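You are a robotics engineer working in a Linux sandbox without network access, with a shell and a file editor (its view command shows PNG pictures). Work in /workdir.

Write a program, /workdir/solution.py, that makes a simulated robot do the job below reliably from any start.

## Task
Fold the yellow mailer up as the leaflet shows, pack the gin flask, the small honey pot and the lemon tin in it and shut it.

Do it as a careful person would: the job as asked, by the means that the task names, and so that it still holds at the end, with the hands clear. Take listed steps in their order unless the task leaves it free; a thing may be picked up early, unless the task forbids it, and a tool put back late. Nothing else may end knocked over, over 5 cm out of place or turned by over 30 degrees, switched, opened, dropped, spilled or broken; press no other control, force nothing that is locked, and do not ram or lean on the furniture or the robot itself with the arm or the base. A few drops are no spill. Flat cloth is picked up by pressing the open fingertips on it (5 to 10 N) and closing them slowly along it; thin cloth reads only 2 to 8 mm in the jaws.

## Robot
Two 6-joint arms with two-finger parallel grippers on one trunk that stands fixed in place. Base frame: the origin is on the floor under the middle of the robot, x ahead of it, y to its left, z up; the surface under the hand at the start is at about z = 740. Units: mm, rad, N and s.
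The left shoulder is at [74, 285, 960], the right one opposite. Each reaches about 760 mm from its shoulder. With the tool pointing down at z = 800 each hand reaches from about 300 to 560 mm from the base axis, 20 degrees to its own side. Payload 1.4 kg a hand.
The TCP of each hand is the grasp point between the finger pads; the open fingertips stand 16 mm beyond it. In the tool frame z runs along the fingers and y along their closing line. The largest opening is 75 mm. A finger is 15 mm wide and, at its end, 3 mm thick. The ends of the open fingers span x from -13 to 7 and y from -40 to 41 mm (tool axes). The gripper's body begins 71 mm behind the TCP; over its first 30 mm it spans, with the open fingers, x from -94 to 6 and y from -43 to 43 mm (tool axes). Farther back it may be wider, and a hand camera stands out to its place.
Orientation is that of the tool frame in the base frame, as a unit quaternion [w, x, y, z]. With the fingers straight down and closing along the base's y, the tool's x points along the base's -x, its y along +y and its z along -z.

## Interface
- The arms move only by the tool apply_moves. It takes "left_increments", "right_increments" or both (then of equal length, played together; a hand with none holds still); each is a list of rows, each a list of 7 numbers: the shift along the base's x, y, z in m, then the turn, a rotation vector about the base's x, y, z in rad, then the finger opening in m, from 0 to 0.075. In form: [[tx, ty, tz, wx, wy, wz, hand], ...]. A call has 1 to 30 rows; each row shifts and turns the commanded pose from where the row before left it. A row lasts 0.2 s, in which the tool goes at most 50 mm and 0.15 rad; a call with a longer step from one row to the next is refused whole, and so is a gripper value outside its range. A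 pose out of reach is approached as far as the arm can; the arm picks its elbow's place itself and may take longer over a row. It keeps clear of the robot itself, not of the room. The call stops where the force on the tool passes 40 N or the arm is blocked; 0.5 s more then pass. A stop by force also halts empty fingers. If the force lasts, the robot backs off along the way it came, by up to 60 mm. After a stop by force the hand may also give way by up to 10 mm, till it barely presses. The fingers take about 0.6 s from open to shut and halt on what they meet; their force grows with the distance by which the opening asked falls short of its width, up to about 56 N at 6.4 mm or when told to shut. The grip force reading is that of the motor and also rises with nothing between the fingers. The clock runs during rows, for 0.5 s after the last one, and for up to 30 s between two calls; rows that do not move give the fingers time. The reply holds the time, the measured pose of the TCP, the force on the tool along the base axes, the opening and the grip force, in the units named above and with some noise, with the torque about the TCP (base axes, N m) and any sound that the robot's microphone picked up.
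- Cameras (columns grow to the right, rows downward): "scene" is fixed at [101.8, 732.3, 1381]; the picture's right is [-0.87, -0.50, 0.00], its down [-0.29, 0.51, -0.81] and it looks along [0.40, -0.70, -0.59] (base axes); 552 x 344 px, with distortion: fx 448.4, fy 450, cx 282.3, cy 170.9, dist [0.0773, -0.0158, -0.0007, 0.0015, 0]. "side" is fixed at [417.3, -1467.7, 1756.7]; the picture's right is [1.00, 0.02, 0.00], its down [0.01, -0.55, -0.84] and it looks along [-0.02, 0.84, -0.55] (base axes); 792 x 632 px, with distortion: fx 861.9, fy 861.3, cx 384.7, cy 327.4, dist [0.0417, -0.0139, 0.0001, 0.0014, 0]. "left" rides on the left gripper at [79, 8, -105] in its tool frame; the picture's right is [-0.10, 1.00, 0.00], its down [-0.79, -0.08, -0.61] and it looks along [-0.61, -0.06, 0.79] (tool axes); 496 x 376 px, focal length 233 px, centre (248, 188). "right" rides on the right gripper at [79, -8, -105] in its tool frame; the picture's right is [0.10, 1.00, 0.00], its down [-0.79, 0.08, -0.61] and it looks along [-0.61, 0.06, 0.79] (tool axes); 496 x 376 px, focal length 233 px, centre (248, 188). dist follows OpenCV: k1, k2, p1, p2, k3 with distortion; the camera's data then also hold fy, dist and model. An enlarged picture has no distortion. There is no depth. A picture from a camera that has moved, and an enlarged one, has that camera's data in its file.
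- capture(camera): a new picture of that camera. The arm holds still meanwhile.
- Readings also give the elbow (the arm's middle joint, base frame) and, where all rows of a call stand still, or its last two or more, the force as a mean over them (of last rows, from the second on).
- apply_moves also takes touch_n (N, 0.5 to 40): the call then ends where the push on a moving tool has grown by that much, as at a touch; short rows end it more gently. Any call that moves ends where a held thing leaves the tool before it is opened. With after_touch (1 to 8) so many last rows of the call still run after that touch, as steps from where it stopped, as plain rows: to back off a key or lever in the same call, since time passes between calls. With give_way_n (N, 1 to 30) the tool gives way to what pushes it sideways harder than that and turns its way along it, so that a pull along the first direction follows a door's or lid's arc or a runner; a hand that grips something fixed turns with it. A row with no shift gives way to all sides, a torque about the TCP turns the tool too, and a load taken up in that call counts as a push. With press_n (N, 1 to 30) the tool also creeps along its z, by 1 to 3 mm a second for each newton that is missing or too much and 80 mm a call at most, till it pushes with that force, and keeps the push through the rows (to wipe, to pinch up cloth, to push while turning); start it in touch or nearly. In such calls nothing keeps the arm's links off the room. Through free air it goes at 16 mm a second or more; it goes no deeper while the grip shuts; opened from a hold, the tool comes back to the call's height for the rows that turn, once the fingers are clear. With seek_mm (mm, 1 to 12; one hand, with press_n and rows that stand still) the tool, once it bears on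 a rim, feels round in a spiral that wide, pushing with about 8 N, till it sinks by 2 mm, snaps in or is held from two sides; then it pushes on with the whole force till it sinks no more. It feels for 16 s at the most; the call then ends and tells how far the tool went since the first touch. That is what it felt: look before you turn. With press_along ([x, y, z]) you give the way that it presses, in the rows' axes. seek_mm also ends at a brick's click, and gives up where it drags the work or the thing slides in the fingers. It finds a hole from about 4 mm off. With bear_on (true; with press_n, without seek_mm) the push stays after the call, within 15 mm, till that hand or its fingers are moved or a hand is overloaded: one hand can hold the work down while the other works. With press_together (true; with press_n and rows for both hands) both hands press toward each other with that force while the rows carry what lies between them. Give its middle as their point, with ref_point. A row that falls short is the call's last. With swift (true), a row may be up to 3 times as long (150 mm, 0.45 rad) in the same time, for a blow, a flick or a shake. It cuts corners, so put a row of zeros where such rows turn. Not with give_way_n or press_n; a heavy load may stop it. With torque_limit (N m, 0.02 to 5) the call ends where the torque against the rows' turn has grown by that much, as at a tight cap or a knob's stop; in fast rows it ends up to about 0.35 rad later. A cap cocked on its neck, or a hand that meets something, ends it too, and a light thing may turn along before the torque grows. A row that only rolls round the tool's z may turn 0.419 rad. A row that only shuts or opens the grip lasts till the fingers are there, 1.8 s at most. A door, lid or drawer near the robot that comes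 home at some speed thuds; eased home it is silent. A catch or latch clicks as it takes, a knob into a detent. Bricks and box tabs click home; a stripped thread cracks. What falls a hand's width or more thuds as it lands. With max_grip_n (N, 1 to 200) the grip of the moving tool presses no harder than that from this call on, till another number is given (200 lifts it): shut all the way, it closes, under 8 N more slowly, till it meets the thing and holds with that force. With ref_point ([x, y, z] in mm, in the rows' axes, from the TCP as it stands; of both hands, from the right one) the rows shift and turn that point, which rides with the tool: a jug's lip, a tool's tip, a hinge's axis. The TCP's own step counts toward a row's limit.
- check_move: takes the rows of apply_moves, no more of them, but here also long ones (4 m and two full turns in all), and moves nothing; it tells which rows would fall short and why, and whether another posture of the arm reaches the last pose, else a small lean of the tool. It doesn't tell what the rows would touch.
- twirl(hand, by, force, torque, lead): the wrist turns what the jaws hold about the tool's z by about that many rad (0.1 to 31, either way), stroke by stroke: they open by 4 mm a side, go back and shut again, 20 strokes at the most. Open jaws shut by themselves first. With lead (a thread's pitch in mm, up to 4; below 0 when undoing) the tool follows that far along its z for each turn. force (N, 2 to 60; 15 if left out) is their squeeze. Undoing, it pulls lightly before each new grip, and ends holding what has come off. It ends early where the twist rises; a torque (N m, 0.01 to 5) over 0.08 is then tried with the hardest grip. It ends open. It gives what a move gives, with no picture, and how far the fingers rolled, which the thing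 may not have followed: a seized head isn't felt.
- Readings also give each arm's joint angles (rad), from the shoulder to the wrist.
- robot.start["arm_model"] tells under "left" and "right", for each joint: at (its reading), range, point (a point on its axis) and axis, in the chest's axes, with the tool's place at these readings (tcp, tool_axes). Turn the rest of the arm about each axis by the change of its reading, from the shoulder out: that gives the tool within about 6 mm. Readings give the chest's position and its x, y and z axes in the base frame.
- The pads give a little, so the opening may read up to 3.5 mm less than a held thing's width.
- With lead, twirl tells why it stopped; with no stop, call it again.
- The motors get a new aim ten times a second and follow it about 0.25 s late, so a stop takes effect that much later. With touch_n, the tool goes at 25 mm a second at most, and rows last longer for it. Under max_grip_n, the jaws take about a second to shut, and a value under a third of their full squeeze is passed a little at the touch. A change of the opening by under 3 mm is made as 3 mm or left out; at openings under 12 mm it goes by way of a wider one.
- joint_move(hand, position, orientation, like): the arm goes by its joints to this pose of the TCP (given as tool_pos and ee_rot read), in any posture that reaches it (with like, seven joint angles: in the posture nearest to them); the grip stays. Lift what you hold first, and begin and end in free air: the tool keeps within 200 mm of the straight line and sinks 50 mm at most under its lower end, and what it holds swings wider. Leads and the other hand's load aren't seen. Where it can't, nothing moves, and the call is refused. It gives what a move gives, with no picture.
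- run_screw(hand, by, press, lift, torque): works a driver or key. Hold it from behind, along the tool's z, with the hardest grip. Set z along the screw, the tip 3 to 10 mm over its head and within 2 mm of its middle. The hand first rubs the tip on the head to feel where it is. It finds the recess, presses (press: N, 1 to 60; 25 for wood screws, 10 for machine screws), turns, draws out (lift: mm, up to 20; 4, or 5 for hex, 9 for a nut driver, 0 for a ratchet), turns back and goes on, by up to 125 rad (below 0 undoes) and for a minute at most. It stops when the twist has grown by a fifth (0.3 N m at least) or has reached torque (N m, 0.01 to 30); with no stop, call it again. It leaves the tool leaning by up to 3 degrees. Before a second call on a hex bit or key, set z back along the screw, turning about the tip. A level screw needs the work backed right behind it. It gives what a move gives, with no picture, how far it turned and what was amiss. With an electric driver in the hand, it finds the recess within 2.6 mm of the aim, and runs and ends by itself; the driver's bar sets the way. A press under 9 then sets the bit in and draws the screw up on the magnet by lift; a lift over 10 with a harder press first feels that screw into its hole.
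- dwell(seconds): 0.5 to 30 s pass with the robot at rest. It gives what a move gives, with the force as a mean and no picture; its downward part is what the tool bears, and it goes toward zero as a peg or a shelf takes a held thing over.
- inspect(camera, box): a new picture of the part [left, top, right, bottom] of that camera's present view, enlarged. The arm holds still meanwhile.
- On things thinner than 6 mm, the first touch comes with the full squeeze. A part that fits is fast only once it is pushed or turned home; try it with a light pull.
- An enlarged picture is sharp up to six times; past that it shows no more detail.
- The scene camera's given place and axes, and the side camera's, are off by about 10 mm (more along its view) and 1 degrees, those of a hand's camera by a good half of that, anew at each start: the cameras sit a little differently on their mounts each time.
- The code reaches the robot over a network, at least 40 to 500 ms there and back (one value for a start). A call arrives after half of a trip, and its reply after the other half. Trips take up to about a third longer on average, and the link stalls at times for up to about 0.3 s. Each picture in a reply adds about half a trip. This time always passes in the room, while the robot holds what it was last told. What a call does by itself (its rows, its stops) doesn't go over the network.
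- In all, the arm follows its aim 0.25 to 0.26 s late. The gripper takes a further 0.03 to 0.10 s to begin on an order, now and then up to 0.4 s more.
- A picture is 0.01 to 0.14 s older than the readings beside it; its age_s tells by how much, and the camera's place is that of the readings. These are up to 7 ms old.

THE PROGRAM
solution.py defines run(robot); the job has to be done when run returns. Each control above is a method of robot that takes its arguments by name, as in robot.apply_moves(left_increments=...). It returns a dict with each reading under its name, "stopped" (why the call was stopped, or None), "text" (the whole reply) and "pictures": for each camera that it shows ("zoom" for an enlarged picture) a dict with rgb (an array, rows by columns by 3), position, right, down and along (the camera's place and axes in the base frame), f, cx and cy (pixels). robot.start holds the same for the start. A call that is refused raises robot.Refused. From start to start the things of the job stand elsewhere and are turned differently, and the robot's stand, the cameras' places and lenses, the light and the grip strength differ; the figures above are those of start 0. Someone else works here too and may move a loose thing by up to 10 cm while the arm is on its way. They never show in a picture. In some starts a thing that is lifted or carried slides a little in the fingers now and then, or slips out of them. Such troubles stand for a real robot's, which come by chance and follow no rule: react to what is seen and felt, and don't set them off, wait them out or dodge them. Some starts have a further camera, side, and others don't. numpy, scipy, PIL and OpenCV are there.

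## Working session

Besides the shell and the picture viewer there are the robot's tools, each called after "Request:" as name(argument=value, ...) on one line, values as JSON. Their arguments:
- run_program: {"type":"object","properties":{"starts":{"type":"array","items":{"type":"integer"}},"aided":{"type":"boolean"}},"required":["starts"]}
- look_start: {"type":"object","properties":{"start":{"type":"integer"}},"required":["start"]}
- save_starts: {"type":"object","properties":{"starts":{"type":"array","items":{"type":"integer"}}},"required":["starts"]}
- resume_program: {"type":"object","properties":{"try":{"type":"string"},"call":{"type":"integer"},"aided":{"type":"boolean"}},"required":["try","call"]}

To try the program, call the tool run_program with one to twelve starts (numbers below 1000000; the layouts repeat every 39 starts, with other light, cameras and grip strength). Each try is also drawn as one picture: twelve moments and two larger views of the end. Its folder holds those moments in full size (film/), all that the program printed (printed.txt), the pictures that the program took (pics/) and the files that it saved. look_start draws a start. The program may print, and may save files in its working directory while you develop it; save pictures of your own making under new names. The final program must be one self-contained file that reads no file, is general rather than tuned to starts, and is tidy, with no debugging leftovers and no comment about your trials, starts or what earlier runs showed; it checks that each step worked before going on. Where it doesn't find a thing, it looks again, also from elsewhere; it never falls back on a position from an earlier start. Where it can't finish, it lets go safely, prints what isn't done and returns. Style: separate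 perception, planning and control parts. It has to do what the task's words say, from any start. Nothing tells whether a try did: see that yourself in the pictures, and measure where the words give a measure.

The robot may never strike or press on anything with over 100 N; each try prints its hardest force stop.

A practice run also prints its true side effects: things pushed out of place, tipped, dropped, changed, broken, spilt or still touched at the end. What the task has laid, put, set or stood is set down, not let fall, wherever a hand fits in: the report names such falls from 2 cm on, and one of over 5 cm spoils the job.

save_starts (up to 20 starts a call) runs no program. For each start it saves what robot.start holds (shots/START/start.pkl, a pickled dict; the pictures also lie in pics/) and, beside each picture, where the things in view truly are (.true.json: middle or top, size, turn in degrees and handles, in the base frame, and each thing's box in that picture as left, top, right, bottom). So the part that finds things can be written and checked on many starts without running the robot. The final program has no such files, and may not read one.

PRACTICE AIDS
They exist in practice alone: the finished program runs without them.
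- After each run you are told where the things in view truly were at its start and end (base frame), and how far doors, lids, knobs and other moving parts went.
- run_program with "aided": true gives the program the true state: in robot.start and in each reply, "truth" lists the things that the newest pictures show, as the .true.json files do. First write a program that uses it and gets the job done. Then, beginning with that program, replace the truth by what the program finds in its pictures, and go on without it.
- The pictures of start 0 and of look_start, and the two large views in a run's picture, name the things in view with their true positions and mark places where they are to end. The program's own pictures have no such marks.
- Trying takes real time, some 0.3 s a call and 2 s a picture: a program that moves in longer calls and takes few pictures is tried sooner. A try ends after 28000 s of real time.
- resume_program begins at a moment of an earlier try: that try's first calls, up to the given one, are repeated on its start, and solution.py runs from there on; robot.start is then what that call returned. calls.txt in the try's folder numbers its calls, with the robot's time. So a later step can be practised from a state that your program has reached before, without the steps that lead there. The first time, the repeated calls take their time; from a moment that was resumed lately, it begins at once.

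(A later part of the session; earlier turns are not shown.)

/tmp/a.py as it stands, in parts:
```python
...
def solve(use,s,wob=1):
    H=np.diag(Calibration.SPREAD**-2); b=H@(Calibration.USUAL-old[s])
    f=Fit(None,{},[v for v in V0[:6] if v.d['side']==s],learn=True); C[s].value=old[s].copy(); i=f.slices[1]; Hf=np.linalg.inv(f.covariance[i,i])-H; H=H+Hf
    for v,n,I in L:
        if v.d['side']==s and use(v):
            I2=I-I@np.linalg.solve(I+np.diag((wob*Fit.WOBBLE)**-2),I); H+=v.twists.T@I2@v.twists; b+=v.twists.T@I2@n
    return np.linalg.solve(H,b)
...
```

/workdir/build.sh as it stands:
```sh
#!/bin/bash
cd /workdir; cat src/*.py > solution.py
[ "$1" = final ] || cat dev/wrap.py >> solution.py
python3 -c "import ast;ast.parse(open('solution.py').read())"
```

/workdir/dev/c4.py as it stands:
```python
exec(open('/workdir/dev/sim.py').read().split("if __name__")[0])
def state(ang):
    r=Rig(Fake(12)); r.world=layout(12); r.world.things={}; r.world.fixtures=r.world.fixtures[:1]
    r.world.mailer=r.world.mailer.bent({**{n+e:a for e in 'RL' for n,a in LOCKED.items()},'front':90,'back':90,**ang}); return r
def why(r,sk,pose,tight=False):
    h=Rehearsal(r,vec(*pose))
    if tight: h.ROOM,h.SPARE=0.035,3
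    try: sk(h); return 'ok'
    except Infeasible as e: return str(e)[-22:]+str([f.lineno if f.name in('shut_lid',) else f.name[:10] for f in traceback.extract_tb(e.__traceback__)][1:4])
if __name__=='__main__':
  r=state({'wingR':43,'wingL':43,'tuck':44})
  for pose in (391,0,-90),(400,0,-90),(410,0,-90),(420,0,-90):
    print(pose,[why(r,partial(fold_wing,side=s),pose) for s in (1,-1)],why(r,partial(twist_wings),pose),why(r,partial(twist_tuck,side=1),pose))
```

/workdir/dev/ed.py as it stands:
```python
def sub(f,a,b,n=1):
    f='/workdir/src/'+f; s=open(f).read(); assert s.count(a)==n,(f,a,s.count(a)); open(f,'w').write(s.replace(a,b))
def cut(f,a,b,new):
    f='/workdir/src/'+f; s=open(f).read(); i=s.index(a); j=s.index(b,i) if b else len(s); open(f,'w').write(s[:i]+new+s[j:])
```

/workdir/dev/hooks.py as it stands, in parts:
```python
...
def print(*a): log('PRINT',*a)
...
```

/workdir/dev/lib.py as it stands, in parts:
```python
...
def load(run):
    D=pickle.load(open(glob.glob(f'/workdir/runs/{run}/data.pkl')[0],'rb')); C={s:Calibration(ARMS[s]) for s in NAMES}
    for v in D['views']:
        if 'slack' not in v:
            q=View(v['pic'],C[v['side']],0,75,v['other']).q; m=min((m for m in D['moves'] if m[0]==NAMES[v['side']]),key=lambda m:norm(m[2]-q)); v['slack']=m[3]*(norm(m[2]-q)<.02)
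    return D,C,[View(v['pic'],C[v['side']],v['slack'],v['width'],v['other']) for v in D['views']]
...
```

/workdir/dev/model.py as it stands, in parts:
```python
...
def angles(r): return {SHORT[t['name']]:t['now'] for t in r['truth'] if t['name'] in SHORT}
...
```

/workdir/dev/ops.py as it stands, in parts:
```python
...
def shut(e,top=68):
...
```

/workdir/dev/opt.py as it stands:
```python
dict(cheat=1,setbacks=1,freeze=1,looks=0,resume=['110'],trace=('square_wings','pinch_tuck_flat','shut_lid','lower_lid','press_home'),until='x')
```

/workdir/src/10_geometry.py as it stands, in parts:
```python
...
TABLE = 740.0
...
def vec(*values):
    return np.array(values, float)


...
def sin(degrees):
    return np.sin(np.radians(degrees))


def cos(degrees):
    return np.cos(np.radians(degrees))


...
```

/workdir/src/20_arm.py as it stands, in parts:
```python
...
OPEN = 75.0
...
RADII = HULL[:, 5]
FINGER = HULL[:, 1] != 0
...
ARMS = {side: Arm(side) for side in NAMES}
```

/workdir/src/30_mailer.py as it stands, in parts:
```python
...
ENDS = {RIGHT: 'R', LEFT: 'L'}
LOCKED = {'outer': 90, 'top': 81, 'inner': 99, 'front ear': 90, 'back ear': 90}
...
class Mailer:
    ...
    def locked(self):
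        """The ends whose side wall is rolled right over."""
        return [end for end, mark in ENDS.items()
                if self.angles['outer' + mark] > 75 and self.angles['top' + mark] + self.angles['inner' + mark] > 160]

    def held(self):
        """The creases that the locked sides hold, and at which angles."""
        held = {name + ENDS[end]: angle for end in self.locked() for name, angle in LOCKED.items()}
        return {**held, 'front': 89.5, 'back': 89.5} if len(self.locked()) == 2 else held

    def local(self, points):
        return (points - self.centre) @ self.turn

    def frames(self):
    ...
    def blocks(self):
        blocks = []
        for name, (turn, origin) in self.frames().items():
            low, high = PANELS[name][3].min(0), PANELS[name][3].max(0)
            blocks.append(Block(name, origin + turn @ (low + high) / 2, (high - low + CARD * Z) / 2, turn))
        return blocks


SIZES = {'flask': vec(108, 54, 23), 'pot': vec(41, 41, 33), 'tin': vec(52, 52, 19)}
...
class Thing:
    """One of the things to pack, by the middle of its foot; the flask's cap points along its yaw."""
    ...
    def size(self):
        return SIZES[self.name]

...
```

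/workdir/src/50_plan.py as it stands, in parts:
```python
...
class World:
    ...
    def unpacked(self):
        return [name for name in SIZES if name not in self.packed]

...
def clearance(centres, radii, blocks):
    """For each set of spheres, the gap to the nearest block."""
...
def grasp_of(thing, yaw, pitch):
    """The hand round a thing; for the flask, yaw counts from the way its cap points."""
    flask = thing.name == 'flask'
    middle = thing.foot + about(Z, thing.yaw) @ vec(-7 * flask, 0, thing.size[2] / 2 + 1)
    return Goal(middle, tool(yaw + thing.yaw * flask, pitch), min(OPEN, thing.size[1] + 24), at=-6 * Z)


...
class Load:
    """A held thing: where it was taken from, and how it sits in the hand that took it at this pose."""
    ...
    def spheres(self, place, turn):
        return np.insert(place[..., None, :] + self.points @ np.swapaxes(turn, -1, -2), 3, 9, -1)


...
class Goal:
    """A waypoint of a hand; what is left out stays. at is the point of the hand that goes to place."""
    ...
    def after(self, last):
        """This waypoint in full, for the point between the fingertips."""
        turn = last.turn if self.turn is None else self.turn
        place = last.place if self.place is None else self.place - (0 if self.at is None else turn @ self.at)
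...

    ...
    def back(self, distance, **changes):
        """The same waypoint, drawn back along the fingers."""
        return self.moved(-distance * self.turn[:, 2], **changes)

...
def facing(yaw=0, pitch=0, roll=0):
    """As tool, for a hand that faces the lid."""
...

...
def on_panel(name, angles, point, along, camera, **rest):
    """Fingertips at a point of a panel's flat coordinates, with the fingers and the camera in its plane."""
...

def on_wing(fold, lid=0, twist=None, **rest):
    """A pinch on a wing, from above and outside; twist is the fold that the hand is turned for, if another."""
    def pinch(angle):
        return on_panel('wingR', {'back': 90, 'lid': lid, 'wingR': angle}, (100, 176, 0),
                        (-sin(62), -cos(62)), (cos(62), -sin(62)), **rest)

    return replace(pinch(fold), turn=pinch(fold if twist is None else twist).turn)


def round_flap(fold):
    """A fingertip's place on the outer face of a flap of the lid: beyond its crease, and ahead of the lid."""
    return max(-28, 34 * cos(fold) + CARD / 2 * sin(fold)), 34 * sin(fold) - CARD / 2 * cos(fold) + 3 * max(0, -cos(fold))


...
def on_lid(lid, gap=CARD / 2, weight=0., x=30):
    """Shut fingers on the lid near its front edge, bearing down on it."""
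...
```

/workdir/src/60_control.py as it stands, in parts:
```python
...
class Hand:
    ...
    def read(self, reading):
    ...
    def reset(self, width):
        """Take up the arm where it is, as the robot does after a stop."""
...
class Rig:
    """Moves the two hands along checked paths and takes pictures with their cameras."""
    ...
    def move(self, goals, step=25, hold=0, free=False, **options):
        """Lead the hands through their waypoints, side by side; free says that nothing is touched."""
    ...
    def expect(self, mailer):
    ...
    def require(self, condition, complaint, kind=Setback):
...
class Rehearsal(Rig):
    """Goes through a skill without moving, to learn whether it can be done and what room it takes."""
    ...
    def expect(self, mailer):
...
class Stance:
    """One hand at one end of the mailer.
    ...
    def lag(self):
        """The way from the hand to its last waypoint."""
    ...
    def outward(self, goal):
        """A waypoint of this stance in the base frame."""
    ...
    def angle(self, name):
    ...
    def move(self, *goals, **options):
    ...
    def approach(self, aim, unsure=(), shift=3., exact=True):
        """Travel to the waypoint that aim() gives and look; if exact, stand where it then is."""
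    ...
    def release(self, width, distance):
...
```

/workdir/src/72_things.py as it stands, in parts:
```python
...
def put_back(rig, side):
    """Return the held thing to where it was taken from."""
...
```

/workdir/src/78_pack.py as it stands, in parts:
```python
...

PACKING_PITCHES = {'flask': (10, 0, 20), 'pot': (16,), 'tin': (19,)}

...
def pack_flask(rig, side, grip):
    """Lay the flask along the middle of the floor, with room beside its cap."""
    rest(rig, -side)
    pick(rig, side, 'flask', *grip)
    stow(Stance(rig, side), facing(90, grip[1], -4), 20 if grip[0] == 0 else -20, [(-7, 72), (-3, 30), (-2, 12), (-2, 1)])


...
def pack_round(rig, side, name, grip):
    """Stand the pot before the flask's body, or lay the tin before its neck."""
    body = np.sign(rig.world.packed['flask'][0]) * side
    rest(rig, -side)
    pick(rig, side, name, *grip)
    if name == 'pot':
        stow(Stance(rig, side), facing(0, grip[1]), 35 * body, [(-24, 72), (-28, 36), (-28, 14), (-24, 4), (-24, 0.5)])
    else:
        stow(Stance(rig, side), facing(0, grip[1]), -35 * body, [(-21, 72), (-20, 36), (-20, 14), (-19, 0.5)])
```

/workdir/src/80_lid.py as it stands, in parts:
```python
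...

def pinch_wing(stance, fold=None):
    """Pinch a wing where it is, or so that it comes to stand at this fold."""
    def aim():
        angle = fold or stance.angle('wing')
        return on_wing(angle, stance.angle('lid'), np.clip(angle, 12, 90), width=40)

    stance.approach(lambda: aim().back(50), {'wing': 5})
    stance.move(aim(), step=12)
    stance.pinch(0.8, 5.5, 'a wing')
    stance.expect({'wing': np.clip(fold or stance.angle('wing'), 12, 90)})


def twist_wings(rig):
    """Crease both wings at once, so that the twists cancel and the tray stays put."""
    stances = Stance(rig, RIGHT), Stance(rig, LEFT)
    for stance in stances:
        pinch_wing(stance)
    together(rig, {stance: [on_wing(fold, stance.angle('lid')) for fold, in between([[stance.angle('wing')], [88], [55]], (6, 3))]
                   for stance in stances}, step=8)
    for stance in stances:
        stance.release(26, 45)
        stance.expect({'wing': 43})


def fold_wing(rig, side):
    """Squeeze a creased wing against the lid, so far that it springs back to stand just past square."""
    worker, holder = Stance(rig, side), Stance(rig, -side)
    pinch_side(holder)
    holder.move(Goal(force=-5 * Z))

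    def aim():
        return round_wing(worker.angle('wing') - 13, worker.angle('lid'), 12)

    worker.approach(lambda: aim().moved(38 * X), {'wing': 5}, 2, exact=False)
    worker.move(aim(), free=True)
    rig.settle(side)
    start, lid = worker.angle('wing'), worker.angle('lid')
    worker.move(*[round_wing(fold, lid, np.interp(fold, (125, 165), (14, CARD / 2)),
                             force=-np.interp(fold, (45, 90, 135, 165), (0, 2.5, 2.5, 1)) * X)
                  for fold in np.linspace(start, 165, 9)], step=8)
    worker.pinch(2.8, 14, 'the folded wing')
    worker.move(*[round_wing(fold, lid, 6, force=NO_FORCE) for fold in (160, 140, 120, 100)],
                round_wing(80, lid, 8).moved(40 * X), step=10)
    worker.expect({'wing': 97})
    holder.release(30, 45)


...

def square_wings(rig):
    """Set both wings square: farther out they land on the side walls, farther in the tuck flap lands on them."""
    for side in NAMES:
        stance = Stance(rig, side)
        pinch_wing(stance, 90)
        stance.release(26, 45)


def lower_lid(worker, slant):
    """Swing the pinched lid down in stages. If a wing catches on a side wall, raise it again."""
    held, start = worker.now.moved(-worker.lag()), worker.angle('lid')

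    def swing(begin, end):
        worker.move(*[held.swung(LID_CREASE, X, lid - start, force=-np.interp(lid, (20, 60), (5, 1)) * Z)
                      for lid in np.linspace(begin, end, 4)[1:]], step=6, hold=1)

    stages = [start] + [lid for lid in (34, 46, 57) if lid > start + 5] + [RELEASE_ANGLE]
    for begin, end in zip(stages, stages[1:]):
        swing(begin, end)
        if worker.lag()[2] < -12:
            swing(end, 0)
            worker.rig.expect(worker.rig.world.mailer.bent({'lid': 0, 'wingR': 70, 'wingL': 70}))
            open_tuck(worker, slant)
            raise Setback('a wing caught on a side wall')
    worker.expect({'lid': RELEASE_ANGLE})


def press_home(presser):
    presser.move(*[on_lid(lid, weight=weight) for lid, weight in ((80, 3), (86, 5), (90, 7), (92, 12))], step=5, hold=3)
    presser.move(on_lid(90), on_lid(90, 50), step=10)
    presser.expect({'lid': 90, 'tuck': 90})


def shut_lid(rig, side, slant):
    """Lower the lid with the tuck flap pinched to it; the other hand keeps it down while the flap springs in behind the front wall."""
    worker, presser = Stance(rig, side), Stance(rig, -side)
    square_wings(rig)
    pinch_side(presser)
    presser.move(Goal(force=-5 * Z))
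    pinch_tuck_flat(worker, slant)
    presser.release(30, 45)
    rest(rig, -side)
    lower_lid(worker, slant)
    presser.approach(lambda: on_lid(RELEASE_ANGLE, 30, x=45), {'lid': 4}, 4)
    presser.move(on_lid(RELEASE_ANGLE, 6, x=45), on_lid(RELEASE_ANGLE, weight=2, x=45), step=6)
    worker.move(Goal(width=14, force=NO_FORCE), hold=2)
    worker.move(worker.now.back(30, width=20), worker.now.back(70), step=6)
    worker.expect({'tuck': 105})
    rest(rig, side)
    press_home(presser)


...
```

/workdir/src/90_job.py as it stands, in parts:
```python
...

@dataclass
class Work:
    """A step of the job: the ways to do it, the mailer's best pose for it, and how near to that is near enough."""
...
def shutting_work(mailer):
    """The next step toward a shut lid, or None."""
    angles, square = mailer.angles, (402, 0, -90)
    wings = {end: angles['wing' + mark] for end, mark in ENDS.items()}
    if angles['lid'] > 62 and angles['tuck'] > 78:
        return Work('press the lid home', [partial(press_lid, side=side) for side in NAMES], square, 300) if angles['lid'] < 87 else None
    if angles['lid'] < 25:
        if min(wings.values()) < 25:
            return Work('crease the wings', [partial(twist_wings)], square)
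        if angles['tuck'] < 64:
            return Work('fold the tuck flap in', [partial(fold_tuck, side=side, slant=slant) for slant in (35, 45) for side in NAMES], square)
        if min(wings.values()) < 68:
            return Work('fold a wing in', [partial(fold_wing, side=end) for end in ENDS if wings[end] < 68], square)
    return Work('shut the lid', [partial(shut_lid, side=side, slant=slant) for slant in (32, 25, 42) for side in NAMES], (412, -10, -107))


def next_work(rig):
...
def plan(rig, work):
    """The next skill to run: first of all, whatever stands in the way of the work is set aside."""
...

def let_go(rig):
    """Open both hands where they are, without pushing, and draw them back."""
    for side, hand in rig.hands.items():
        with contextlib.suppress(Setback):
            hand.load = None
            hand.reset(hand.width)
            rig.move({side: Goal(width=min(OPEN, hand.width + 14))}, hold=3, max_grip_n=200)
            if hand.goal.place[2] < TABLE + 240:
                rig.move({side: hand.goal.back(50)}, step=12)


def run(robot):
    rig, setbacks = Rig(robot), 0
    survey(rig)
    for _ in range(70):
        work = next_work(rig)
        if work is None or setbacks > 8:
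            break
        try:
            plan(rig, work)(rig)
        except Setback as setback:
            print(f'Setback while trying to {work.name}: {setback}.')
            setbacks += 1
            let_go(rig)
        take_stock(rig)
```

```bash
cd /workdir && sed -n '/^class Fit/,$p' src/40_vision.py
```

```text
class Fit:
    """Fits the mailer's pose and creases, and if asked the calibrations, to outlines in pictures.

    doubt gives for 'x', 'y', 'yaw' and any crease how far it may be off; the rest stays as it is.
    """
    WOBBLE = vec(0.5, 0.5, 0.5, 0.0016, 0.0016, 0.0016)
    SHRINK = (1, 0.8, 0.6, 0.45, 0.3, 0.2, 0.12, 0.06, 0.03, 0, 0)

    def __init__(self, mailer, doubt, views, learn=False, wobble=1., first=0):
        self.mailer, self.views, self.names = copy.deepcopy(mailer), views, list(doubt)
        self.kinds = [False] * (mailer is not None) + [True] * learn
        self.learners = list({view.calibration: 0 for view in views}) if learn else []
        priors = [np.diag(vec(*doubt.values()) ** -2)] + [c.information for c in self.learners]
        priors += [np.diag((wobble * self.WOBBLE) ** -2)] * len(views)
        ends = np.cumsum([len(prior) for prior in priors])
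        self.slices = [slice(end - len(prior), end) for end, prior in zip(ends, priors)]
        self.prior = np.zeros((ends[-1], ends[-1]))
        for part, prior in zip(self.slices, priors):
            self.prior[part, part] = prior
        self.change = np.zeros(ends[-1])
        for part, view in zip(self.slices[-len(views):], views):
            self.change[part] = view.nudge
        self.covariance = self.vague = np.linalg.inv(self.prior)
        self.found = self.expected = 0
        for shrink in self.SHRINK[first:]:
            self.improve(shrink)
        self.doubt = dict(zip(self.names, np.sqrt(np.diag(self.covariance))))
        self.quality = self.found / max(self.expected, 20)

    def teach(self):
        """Hand a share of the certainty that was gained on to the calibrations, so that they stay able to learn."""
        for calibration, part in zip(self.learners, self.slices[1:]):
            gained = np.linalg.inv(self.covariance[part, part]) - calibration.information
            calibration.information = calibration.information + 0.15 * gained

    def card_edges(self, view, frames):
        """The mailer's outer outline in a view, and how it moves with each unknown."""
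        number, flat, tangents, outward = OUTLINE
        turns, origins = (np.array([frame[k] for frame in frames.values()])[number] for k in (0, 1))
        points, tangents, outward = (np.einsum('nij,nj->ni', turns, v) for v in (flat, tangents, outward))
        points += origins
        points += CARD / 2 * turns[..., 2] * np.sign(((view.place - points) * turns[..., 2]).sum(1))[:, None]
        pixels, normals, gradients = view.edge_frames(points, tangents, outward)
        covered = view.silhouette(self.mailer.outlines()).astype('f4')
        margin = 2.5 + CARD * view.focal / np.maximum(view.depth(points), 30)[:, None] * vec(0.7, 1.5)
        clear = sample(covered, pixels[:, None] + margin[..., None] * normals[:, None]).max(1) < 0.3
        keep = clear & (view.depth(points) > 30) & (sample(view.seen, pixels) > 0.9)
        points, gradients, number = points[keep], gradients[keep], number[keep]
        jacobian = np.zeros((len(points), len(self.change)))
        for column, name in enumerate(self.names):
            if name in ('x', 'y'):
                jacobian[:, column] = gradients[:, POSE.index(name)]
                continue
            if name == 'yaw':
                pivot, axis, moved = self.mailer.centre, Z, 1
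            else:
                (turn, origin), (_, point, axis, _) = frames[name], PANELS[name]
                pivot, axis = origin + turn @ point, turn @ axis
                moved = np.array([name in lineage(panel) for panel in PANELS])[number]
            jacobian[:, column] = np.radians(np.cross(points - pivot, gradients) @ axis) * moved
        camera = -np.hstack([gradients, np.cross(points - view.place, gradients)])
        jacobian[:, self.slices[self.views.index(view) - len(self.views)]] = camera
        if self.learners:
            jacobian[:, self.slices[1 + self.learners.index(view.calibration)]] = camera @ view.twists
        return pixels[keep], normals[keep], jacobian, 0.35 + 0.45 * norm(gradients)

    def finger_edges(self, view):
        """The outline of the view's own fingers, which moves only with the camera's seat."""
        points, tangents, outward = (v @ view.hand.T for v in finger_samples(view.width))
        points = view.place + (points + view.tip + view.nudge[:3] - view.place) @ rotation_of(view.nudge[3:]).T
        pixels, normals, gradients = view.edge_frames(points, tangents, outward)
        jacobian = np.zeros((len(points), len(self.change)))
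        end = self.slices[1 + self.learners.index(view.calibration)].stop
        jacobian[:, end - 6:end] = -np.hstack([gradients, np.cross(points - view.place, gradients)]) @ view.twists[:, -6:]
        return pixels, normals, jacobian, np.full(len(points), 0.9)

    def improve(self, shrink):
        frames, rows = self.mailer and self.mailer.frames(), []
        self.found = self.expected = 0
        for view in self.views:
            for finger in self.kinds:
                pixels, normals, jacobian, noise = self.finger_edges(view) if finger else self.card_edges(view, frames)
                if not len(pixels):
                    continue
                spread = np.sqrt(((jacobian @ self.vague) * jacobian).sum(1))
                reach = np.minimum(2.2 * spread, 45) * shrink + 2 + 2 * noise
                offsets = view.steps(pixels, normals, reach, finger)
                good = np.isfinite(offsets)
                rows.append((jacobian[good], offsets[good], np.maximum(noise, reach / 4)[good]))
                if not finger:
                    self.found += (np.abs(offsets[good]) < 1 + 2 * noise[good]).sum()
                    self.expected += len(pixels)
        if not rows:
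            return
        jacobian, offsets, noise = (np.concatenate(part) for part in zip(*rows))
        step = np.zeros(len(self.change))
        for softness in (4, 2, 1.5, 1.5):
            weights = 1 / (1 + ((offsets - jacobian @ step) / (softness * noise)) ** 2) / (3 * noise ** 2)
            self.covariance = np.linalg.inv(jacobian.T @ (jacobian * weights[:, None]) + self.prior)
            step = self.covariance @ (jacobian.T @ (weights * offsets) - self.prior @ self.change)
        self.apply(step)

    def apply(self, step):
        self.change += step
        for name, amount in zip(self.names, step):
            if name in POSE:
                setattr(self.mailer, name, getattr(self.mailer, name) + amount)
            else:
                self.mailer.angles[name] += amount
        for calibration, part in zip(self.learners, self.slices[1:]):
            calibration.value = calibration.value + step[part]
        for view, part in zip(self.views, self.slices[-len(self.views):]):
            view.nudge = view.nudge + step[part]
            view.aim()


def scores(points, weights, poses, views, blur):
    """For each pose (x, y, yaw) of some points: how well their weights match the yellow in the views."""
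    turns = about(Z, poses[:, 2])[:, :2, :2]
    flat = np.einsum('hij,pj->hpi', turns, points[:, :2]) + poses[:, None, :2]
    placed = np.dstack([flat, np.broadcast_to(points[:, 2], flat.shape[:2])]).astype('f4')
    return sum(sample(cv2.GaussianBlur(view.evidence, (0, 0), blur), view.project(placed)) @ weights for view in views)


def best_pose(points, weights, views, middle, span):
    """The pose within middle +- span at which the points match the views best, and its score."""
    random = np.random.default_rng(0)
    count = int(np.clip(np.prod(span / (9, 9, 5)), 150, 5000))
    poses = middle + span * random.uniform(-1, 1, (count, 3))
    spacing = 2 * span / count ** (1 / 3)
    for blur, kept in ((7, 30), (5, 20), (3, 10), (2, 6), (1, 3), (1, 1)):
        score = scores(points, weights, poses, views, blur)
        order = np.argsort(-score)[:kept]
        best, spacing = poses[order], spacing * 0.55
        poses = np.vstack([best, (best + spacing * random.normal(size=(max(count // 5, 90) // kept, kept, 3))).reshape(-1, 3)])
    return best[0], score[order[0]]


def search_mailer(mailer, views, span):
    """Where, within so many mm and degrees of its last pose, the mailer covers the most yellow."""
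    points = mailer.at(0, 0, 0).grid()
    pose, score = best_pose(points, np.full(len(points), 1 / len(points)), views, mailer.pose, vec(*span))
    return mailer.at(*pose), score


def register(view, mailer):
    """Shift one view's camera until it sees the flat blank where it is; tells how well that went."""
    view.nudge = np.zeros(6)
    view.aim()
    seen, _ = search_mailer(mailer, [view], (55, 55, 10))
    turn = about(Z, mailer.yaw - seen.yaw)
    view.nudge = np.r_[mailer.centre + turn @ (view.place - seen.centre) - view.place, vector_of(turn)]
    view.aim()
    fit = Fit(mailer, {}, [view], wobble=24)
    return fit.quality if fit.found > 50 else 0


def calibrate(mailer, views):
    """Calibrate both arms on the flat blank; gives the blank's pose, or None if too few views fit it."""
    Fit(None, {}, views[:4], learn=True)
    for view in views:
        view.aim()
        view.mask()
    good = [view for view in views if register(view, mailer) > 0.55]
    for strict in (False, True):
        if min(sum(view.calibration.arm is arm for view in good) for arm in ARMS.values()) < 4:
            return None
        fit = Fit(mailer, dict(x=30, y=30, yaw=5), good, learn=True, first=7)
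        mailer = fit.mailer
        if not strict:
            good = [view for view in good if norm(view.nudge / Fit.WOBBLE) < 8]
    fit.teach()
    for view in views:
        view.nudge *= view in good
        view.aim()
    return mailer
```

```bash
cd /workdir && cat > /tmp/e.py <<'EOF'
exec(open('/workdir/dev/ed.py').read())
cut('50_plan.py','def on_wing','def round_flap','''def on_wing(fold, lid=0, twist=None, at=(100, 176), slant=62, **rest):
    """A pinch on a wing, from above and outside; twist is the fold that the hand is turned for, if another."""
    def pinch(angle):
        return on_panel('wingR', {'back': 90, 'lid': lid, 'wingR': angle}, (*at, 0),
                        (-sin(slant), -cos(slant)), (cos(slant), -sin(slant)), **rest)

    return replace(pinch(fold), turn=pinch(fold if twist is None else twist).turn)


''')
cut('80_lid.py','def pinch_wing','def twist_wings','''def pinch_wing(stance):
    def aim():
        return on_wing(stance.angle('wing'), stance.angle('lid'), max(12, stance.angle('wing')), width=40)

    stance.approach(lambda: aim().back(50), {'wing': 5})
    stance.move(aim(), step=12)
    stance.pinch(0.8, 5.5, 'a wing')
    stance.expect({'wing': max(12, stance.angle('wing'))})


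''')
cut('80_lid.py','def square_wings','def lower_lid','''def square_wing(stance):
    """Set a wing square: farther out it lands on the side wall, farther in the tuck flap lands on it."""
    def aim():
        return on_wing(90, stance.angle('lid'), at=(104, 160), slant=76, width=36)

    stance.approach(lambda: aim().back(55))
    stance.move(aim(), step=12)
    stance.pinch(0.8, 5.5, 'a wing')
    stance.release(20, 55)


''')
sub('80_lid.py','''    square_wings(rig)
''','''    square_wing(worker)
    square_wing(presser)
''')
sub('80_lid.py',"{'lid': 0, 'wingR': 70, 'wingL': 70}","{'lid': 0, 'wingR': 60, 'wingL': 60}")
sub('80_lid.py',"worker.expect({'wing': 97})","worker.expect({'wing': 92})")
cut('80_lid.py','def press_home','def shut_lid','''def press_home(presser):
    presser.move(*[on_lid(lid, weight=weight) for lid, weight in ((78, 3), (85, 5), (90, 7), (92, 12))], step=5, hold=3)
    blocked = presser.lag()[2] < -9
    presser.move(on_lid(90), on_lid(45 if blocked else 90, 50), step=10)
    presser.expect({'lid': 47 if blocked else 90, 'tuck': 100 if blocked else 90})
    presser.rig.require(not blocked, 'the tuck flap does not go in')


''')
cut('30_mailer.py','    def held','    def local','''    def held(self):
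        """The creases that no longer change, and their angles: those that the locked sides hold, and folded wings."""
        held = {name + ENDS[end]: angle for end in self.locked() for name, angle in LOCKED.items()}
        if len(self.locked()) == 2:
            held.update({'wing' + mark: 92 for mark in ENDS.values() if self.angles['wing' + mark] > 72}, front=89.5, back=89.5)
        return held

''')
sub('90_job.py',"min(wings.values()) < 68","min(wings.values()) < 72"); sub('90_job.py',"wings[end] < 68","wings[end] < 72")
sub('78_pack.py',"20 if grip[0] == 0 else -20","16 if grip[0] == 0 else -16")
sub('78_pack.py',"[(-24, 72), (-28, 36), (-28, 14), (-24, 4), (-24, 0.5)]","[(-24, 72), (-27, 36), (-27, 14), (-24, 4), (-18, 0.5)]")
sub('78_pack.py',"[(-21, 72), (-20, 36), (-20, 14), (-19, 0.5)]","[(-21, 72), (-19, 36), (-19, 14), (-17, 4), (-9, 0.5)]")
cut('90_job.py','def let_go',None,'''def let_go(rig):
    """Put back what is held; open both hands where they are, without pushing, and draw them back."""
    for hand in rig.hands.values():
        hand.reset(0 if hand.load else hand.width)
    for side, hand in rig.hands.items():
        with contextlib.suppress(Setback):
            if hand.load and hand.width > hand.load.thing.size[1] - 8:
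                put_back(rig, side)
        with contextlib.suppress(Setback):
            hand.load = None
            rig.move({side: Goal(width=min(OPEN, hand.width + 14))}, hold=3, max_grip_n=200)
            if hand.goal.place[2] < TABLE + 240:
                rig.move({side: hand.goal.back(50)}, step=12)


def left_undone(world):
    """In words, what is still to do."""
    mailer = world.mailer
    parts = ['folding the mailer up'] * (not mailer or len(mailer.locked()) < 2)
    parts += [f'packing the {name}' for name in world.unpacked()]
    return parts + ['shutting the lid'] * bool(parts or shutting_work(mailer))


def run(robot):
    rig, setbacks, surveyed = Rig(robot), 0, False
    for _ in range(MOST_STEPS):
        doing = 'look round'
        try:
            (take_stock if surveyed else survey)(rig)
            surveyed, work = True, next_work(rig)
            if work is None or setbacks >= MOST_SETBACKS:
                break
            doing = work.name
            plan(rig, work)(rig)
        except Setback as setback:
            print(f'Setback while trying to {doing}: {setback}.')
            setbacks += 1
            let_go(rig)
            if setbacks > MOST_SETBACKS:
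                break
    undone = left_undone(rig.world)
    print('Not done: ' + ', '.join(undone) + '.' if undone else 'The mailer is folded, packed and shut.')
''')
sub('90_job.py','''@dataclass
class Work''','''MOST_STEPS, MOST_SETBACKS = 70, 10


@dataclass
class Work''')
EOF
cat dev/ed.py; python3 /tmp/e.py; ./build.sh;  python3 dev/sim.py q 12 3 7 20 2>&1 | cut -c1-150; grep -n "class World" -A32 src/50_plan.py
```

```text
def sub(f,a,b,n=1):
    f='/workdir/src/'+f; s=open(f).read(); assert s.count(a)==n,(f,a,s.count(a)); open(f,'w').write(s.replace(a,b))
def cut(f,a,b,new):
    f='/workdir/src/'+f; s=open(f).read(); i=s.index(a); j=s.index(b,i) if b else len(s); open(f,'w').write(s[:i]+new+s[j:])
12 rows 3792 cpu 85 n 17 slides 3 parks 1 [ 395.    0. -120.] FAIL pack the tin no way was found to pack the tin[('plan', 2569), ('plan_work', 2541), 
3 rows 4163 cpu 85 n 18 slides 5 parks 0 [ 395.    0. -120.] FAIL pack the tin no way was found to pack the tin[('plan', 2569), ('plan_work', 2541), (
7 rows 4347 cpu 117 n 20 slides 5 parks 2 [395.   0. 240.] FAIL pack the tin no way was found to pack the tin[('plan', 2569), ('plan_work', 2541), ('r
20 rows 4005 cpu 64 n 18 slides 4 parks 1 [ 395.    0. -120.] FAIL pack the tin no way was found to pack the tin[('plan', 2569), ('plan_work', 2541), 
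7:class World:
8-    """All that is known about the counter."""
9-    mailer: Mailer = None
10-    things: dict = field(default_factory=dict)
11-    fixtures: list = field(default_factory=list)
12-    counter: tuple = (150., 900., -700., 700.)
13-    packed: dict = field(default_factory=dict)
14-
15-    def unpacked(self):
16-        return [name for name in SIZES if name not in self.packed]
17-
18-    def on_counter(self, points, margin):
19-        front, back, right, left = self.counter
20-        x, y = points[..., 0], points[..., 1]
21-        return (x > front + margin) & (x < back - margin) & (y > right + margin) & (y < left - margin)
22-
23-    def solids(self, mailer=True, but=None):
24-        blocks = self.fixtures + [thing.block() for name, thing in self.things.items() if name != but]
25-        return blocks + (self.mailer.blocks() if mailer and self.mailer else [])
26-
27-
28-def clearance(centres, radii, blocks):
29-    """For each set of spheres, the gap to the nearest block."""
30-    if not blocks:
31-        return np.full(centres.shape[:-2], 1e3)
32-    turns = np.array([block.turn for block in blocks], 'f4')
33-    origins = np.array([block.centre @ block.turn for block in blocks], 'f4').ravel()
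34-    halves = np.array([block.half for block in blocks], 'f4').ravel()
35-    local = centres.reshape(-1, 3).astype('f4') @ np.hstack(turns) - origins
36-    outside = np.maximum(np.abs(local) - halves, 0).reshape(*centres.shape[:-1], -1, 3)
37-    return (np.sqrt(np.einsum('...i,...i', outside, outside).min(-1)) - radii).min(-1)
38-
39-
```

```bash
cd /workdir && grep -n "^def grasp_of" -A14 src/50_plan.py; cat > dev/c5.py <<'EOF'
exec(open("/workdir/dev/c4.py").read().rsplit("if __name__",1)[0])
r=state({})
for name,x,ys,ps in ('tin',35,(-19,-14,-9),(19,23,27)),('pot',-35,(-27,-24,-18),(16,19,22)):
 for p in ps:
  out=[]
  for y,z in [(ys[0],72),(ys[0],36)]+[(y,0.5) for y in ys]:
    h=Rehearsal(r,vec(395,0,-120)); st=Stance(h,1); t=Thing(name,400,-300); g=grasp_of(t,15,p).after(st.hand.goal); load=Load(t,g.place,g.turn)
    g=st.outward(Goal((x,y,z),facing(0,p),0,at=load.foot)).after(st.hand.goal); q=ARMS[1].solve(g.place,g.turn)[0]
    sp=ARMS[1].spheres(q,SIZES[name][1]+10); B=h.world.mailer.blocks()
    out.append([round(float(clearance(sp[m],RADII[m],[b for b in B if b.name.startswith(n)]))) for n,m in ((('lid','tuck','wing'),~FINGER),(('lid','back'),FINGER),('front',RADII>0),(('top','inner'),RADII>0))])
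  print(name,p,out)
EOF
python3 dev/c5.py
```

```text
202:def grasp_of(thing, yaw, pitch):
203-    """The hand round a thing; for the flask, yaw counts from the way its cap points."""
204-    flask = thing.name == 'flask'
205-    middle = thing.foot + about(Z, thing.yaw) @ vec(-7 * flask, 0, thing.size[2] / 2 + 1)
206-    return Goal(middle, tool(yaw + thing.yaw * flask, pitch), min(OPEN, thing.size[1] + 24), at=-6 * Z)
207-
208-
209-def grips_of(name, side, pitches):
210-    yaws = (0, 180) if name == 'flask' else side * vec(15, 45, -15, 75, -45, 105)
211-    return [(yaw, pitch) for pitch in pitches for yaw in yaws]
212-
213-
214-class Load:
215-    """A held thing: where it was taken from, and how it sits in the hand that took it at this pose."""
216-
tin 19 [[4, 3, 29, 24], [4, 0, 12, 7], [4, 0, 3, -1], [-1, -5, 3, -1], [-6, -10, 3, -1]]
tin 23 [[11, 11, 29, 24], [11, 7, 12, 7], [11, 7, 3, -1], [6, 2, 3, -1], [1, -3, 3, -1]]
tin 27 [[19, 18, 29, 24], [19, 13, 12, 7], [19, 13, 3, -1], [14, 8, 3, -1], [9, 3, 3, -1]]
pot 16 [[6, 8, 36, 33], [6, 4, 20, 16], [6, 4, 10, 5], [3, 1, 10, 5], [-3, -5, 10, 5]]
pot 19 [[12, 14, 36, 33], [12, 8, 19, 16], [12, 8, 8, 5], [9, 5, 10, 5], [3, -1, 10, 5]]
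pot 22 [[17, 19, 36, 33], [17, 13, 19, 16], [17, 13, 6, 5], [14, 10, 9, 5], [8, 4, 10, 5]]
```

```bash
cd /workdir && sed -i "s/'pot': (16,), 'tin': (19,)/'pot': (21,), 'tin': (26,)/; s/(-9, 0.5)\]/(-10, 0.5)]/" src/78_pack.py && ./build.sh && python3 dev/sim.py q 12 3 7 20 23 33 38 2>&1 | cut -c1-150; echo "dict(cheat=0,setbacks=3,freeze=0,looks=0,resume=[],trace=('press_home',),until='x')" > dev/opt.py; ./build.sh
```

```text
12 rows 5967 cpu 7 n 24 slides 5 parks 1 [ 412.  -10. -107.] 
3 rows 6354 cpu 9 n 25 slides 7 parks 0 [ 412.  -10. -107.] 
7 rows 6338 cpu 10 n 26 slides 7 parks 1 [412. -10. 253.] 
20 rows 6214 cpu 7 n 25 slides 6 parks 1 [ 412.  -10. -107.] 
23 rows 6842 cpu 10 n 28 slides 8 parks 2 [ 412.  -35. -107.] 
33 rows 6474 cpu 7 n 26 slides 7 parks 1 [412. -10. 253.] 
38 rows 6036 cpu 6 n 24 slides 5 parks 1 [ 412.  -10. -107.] 
```

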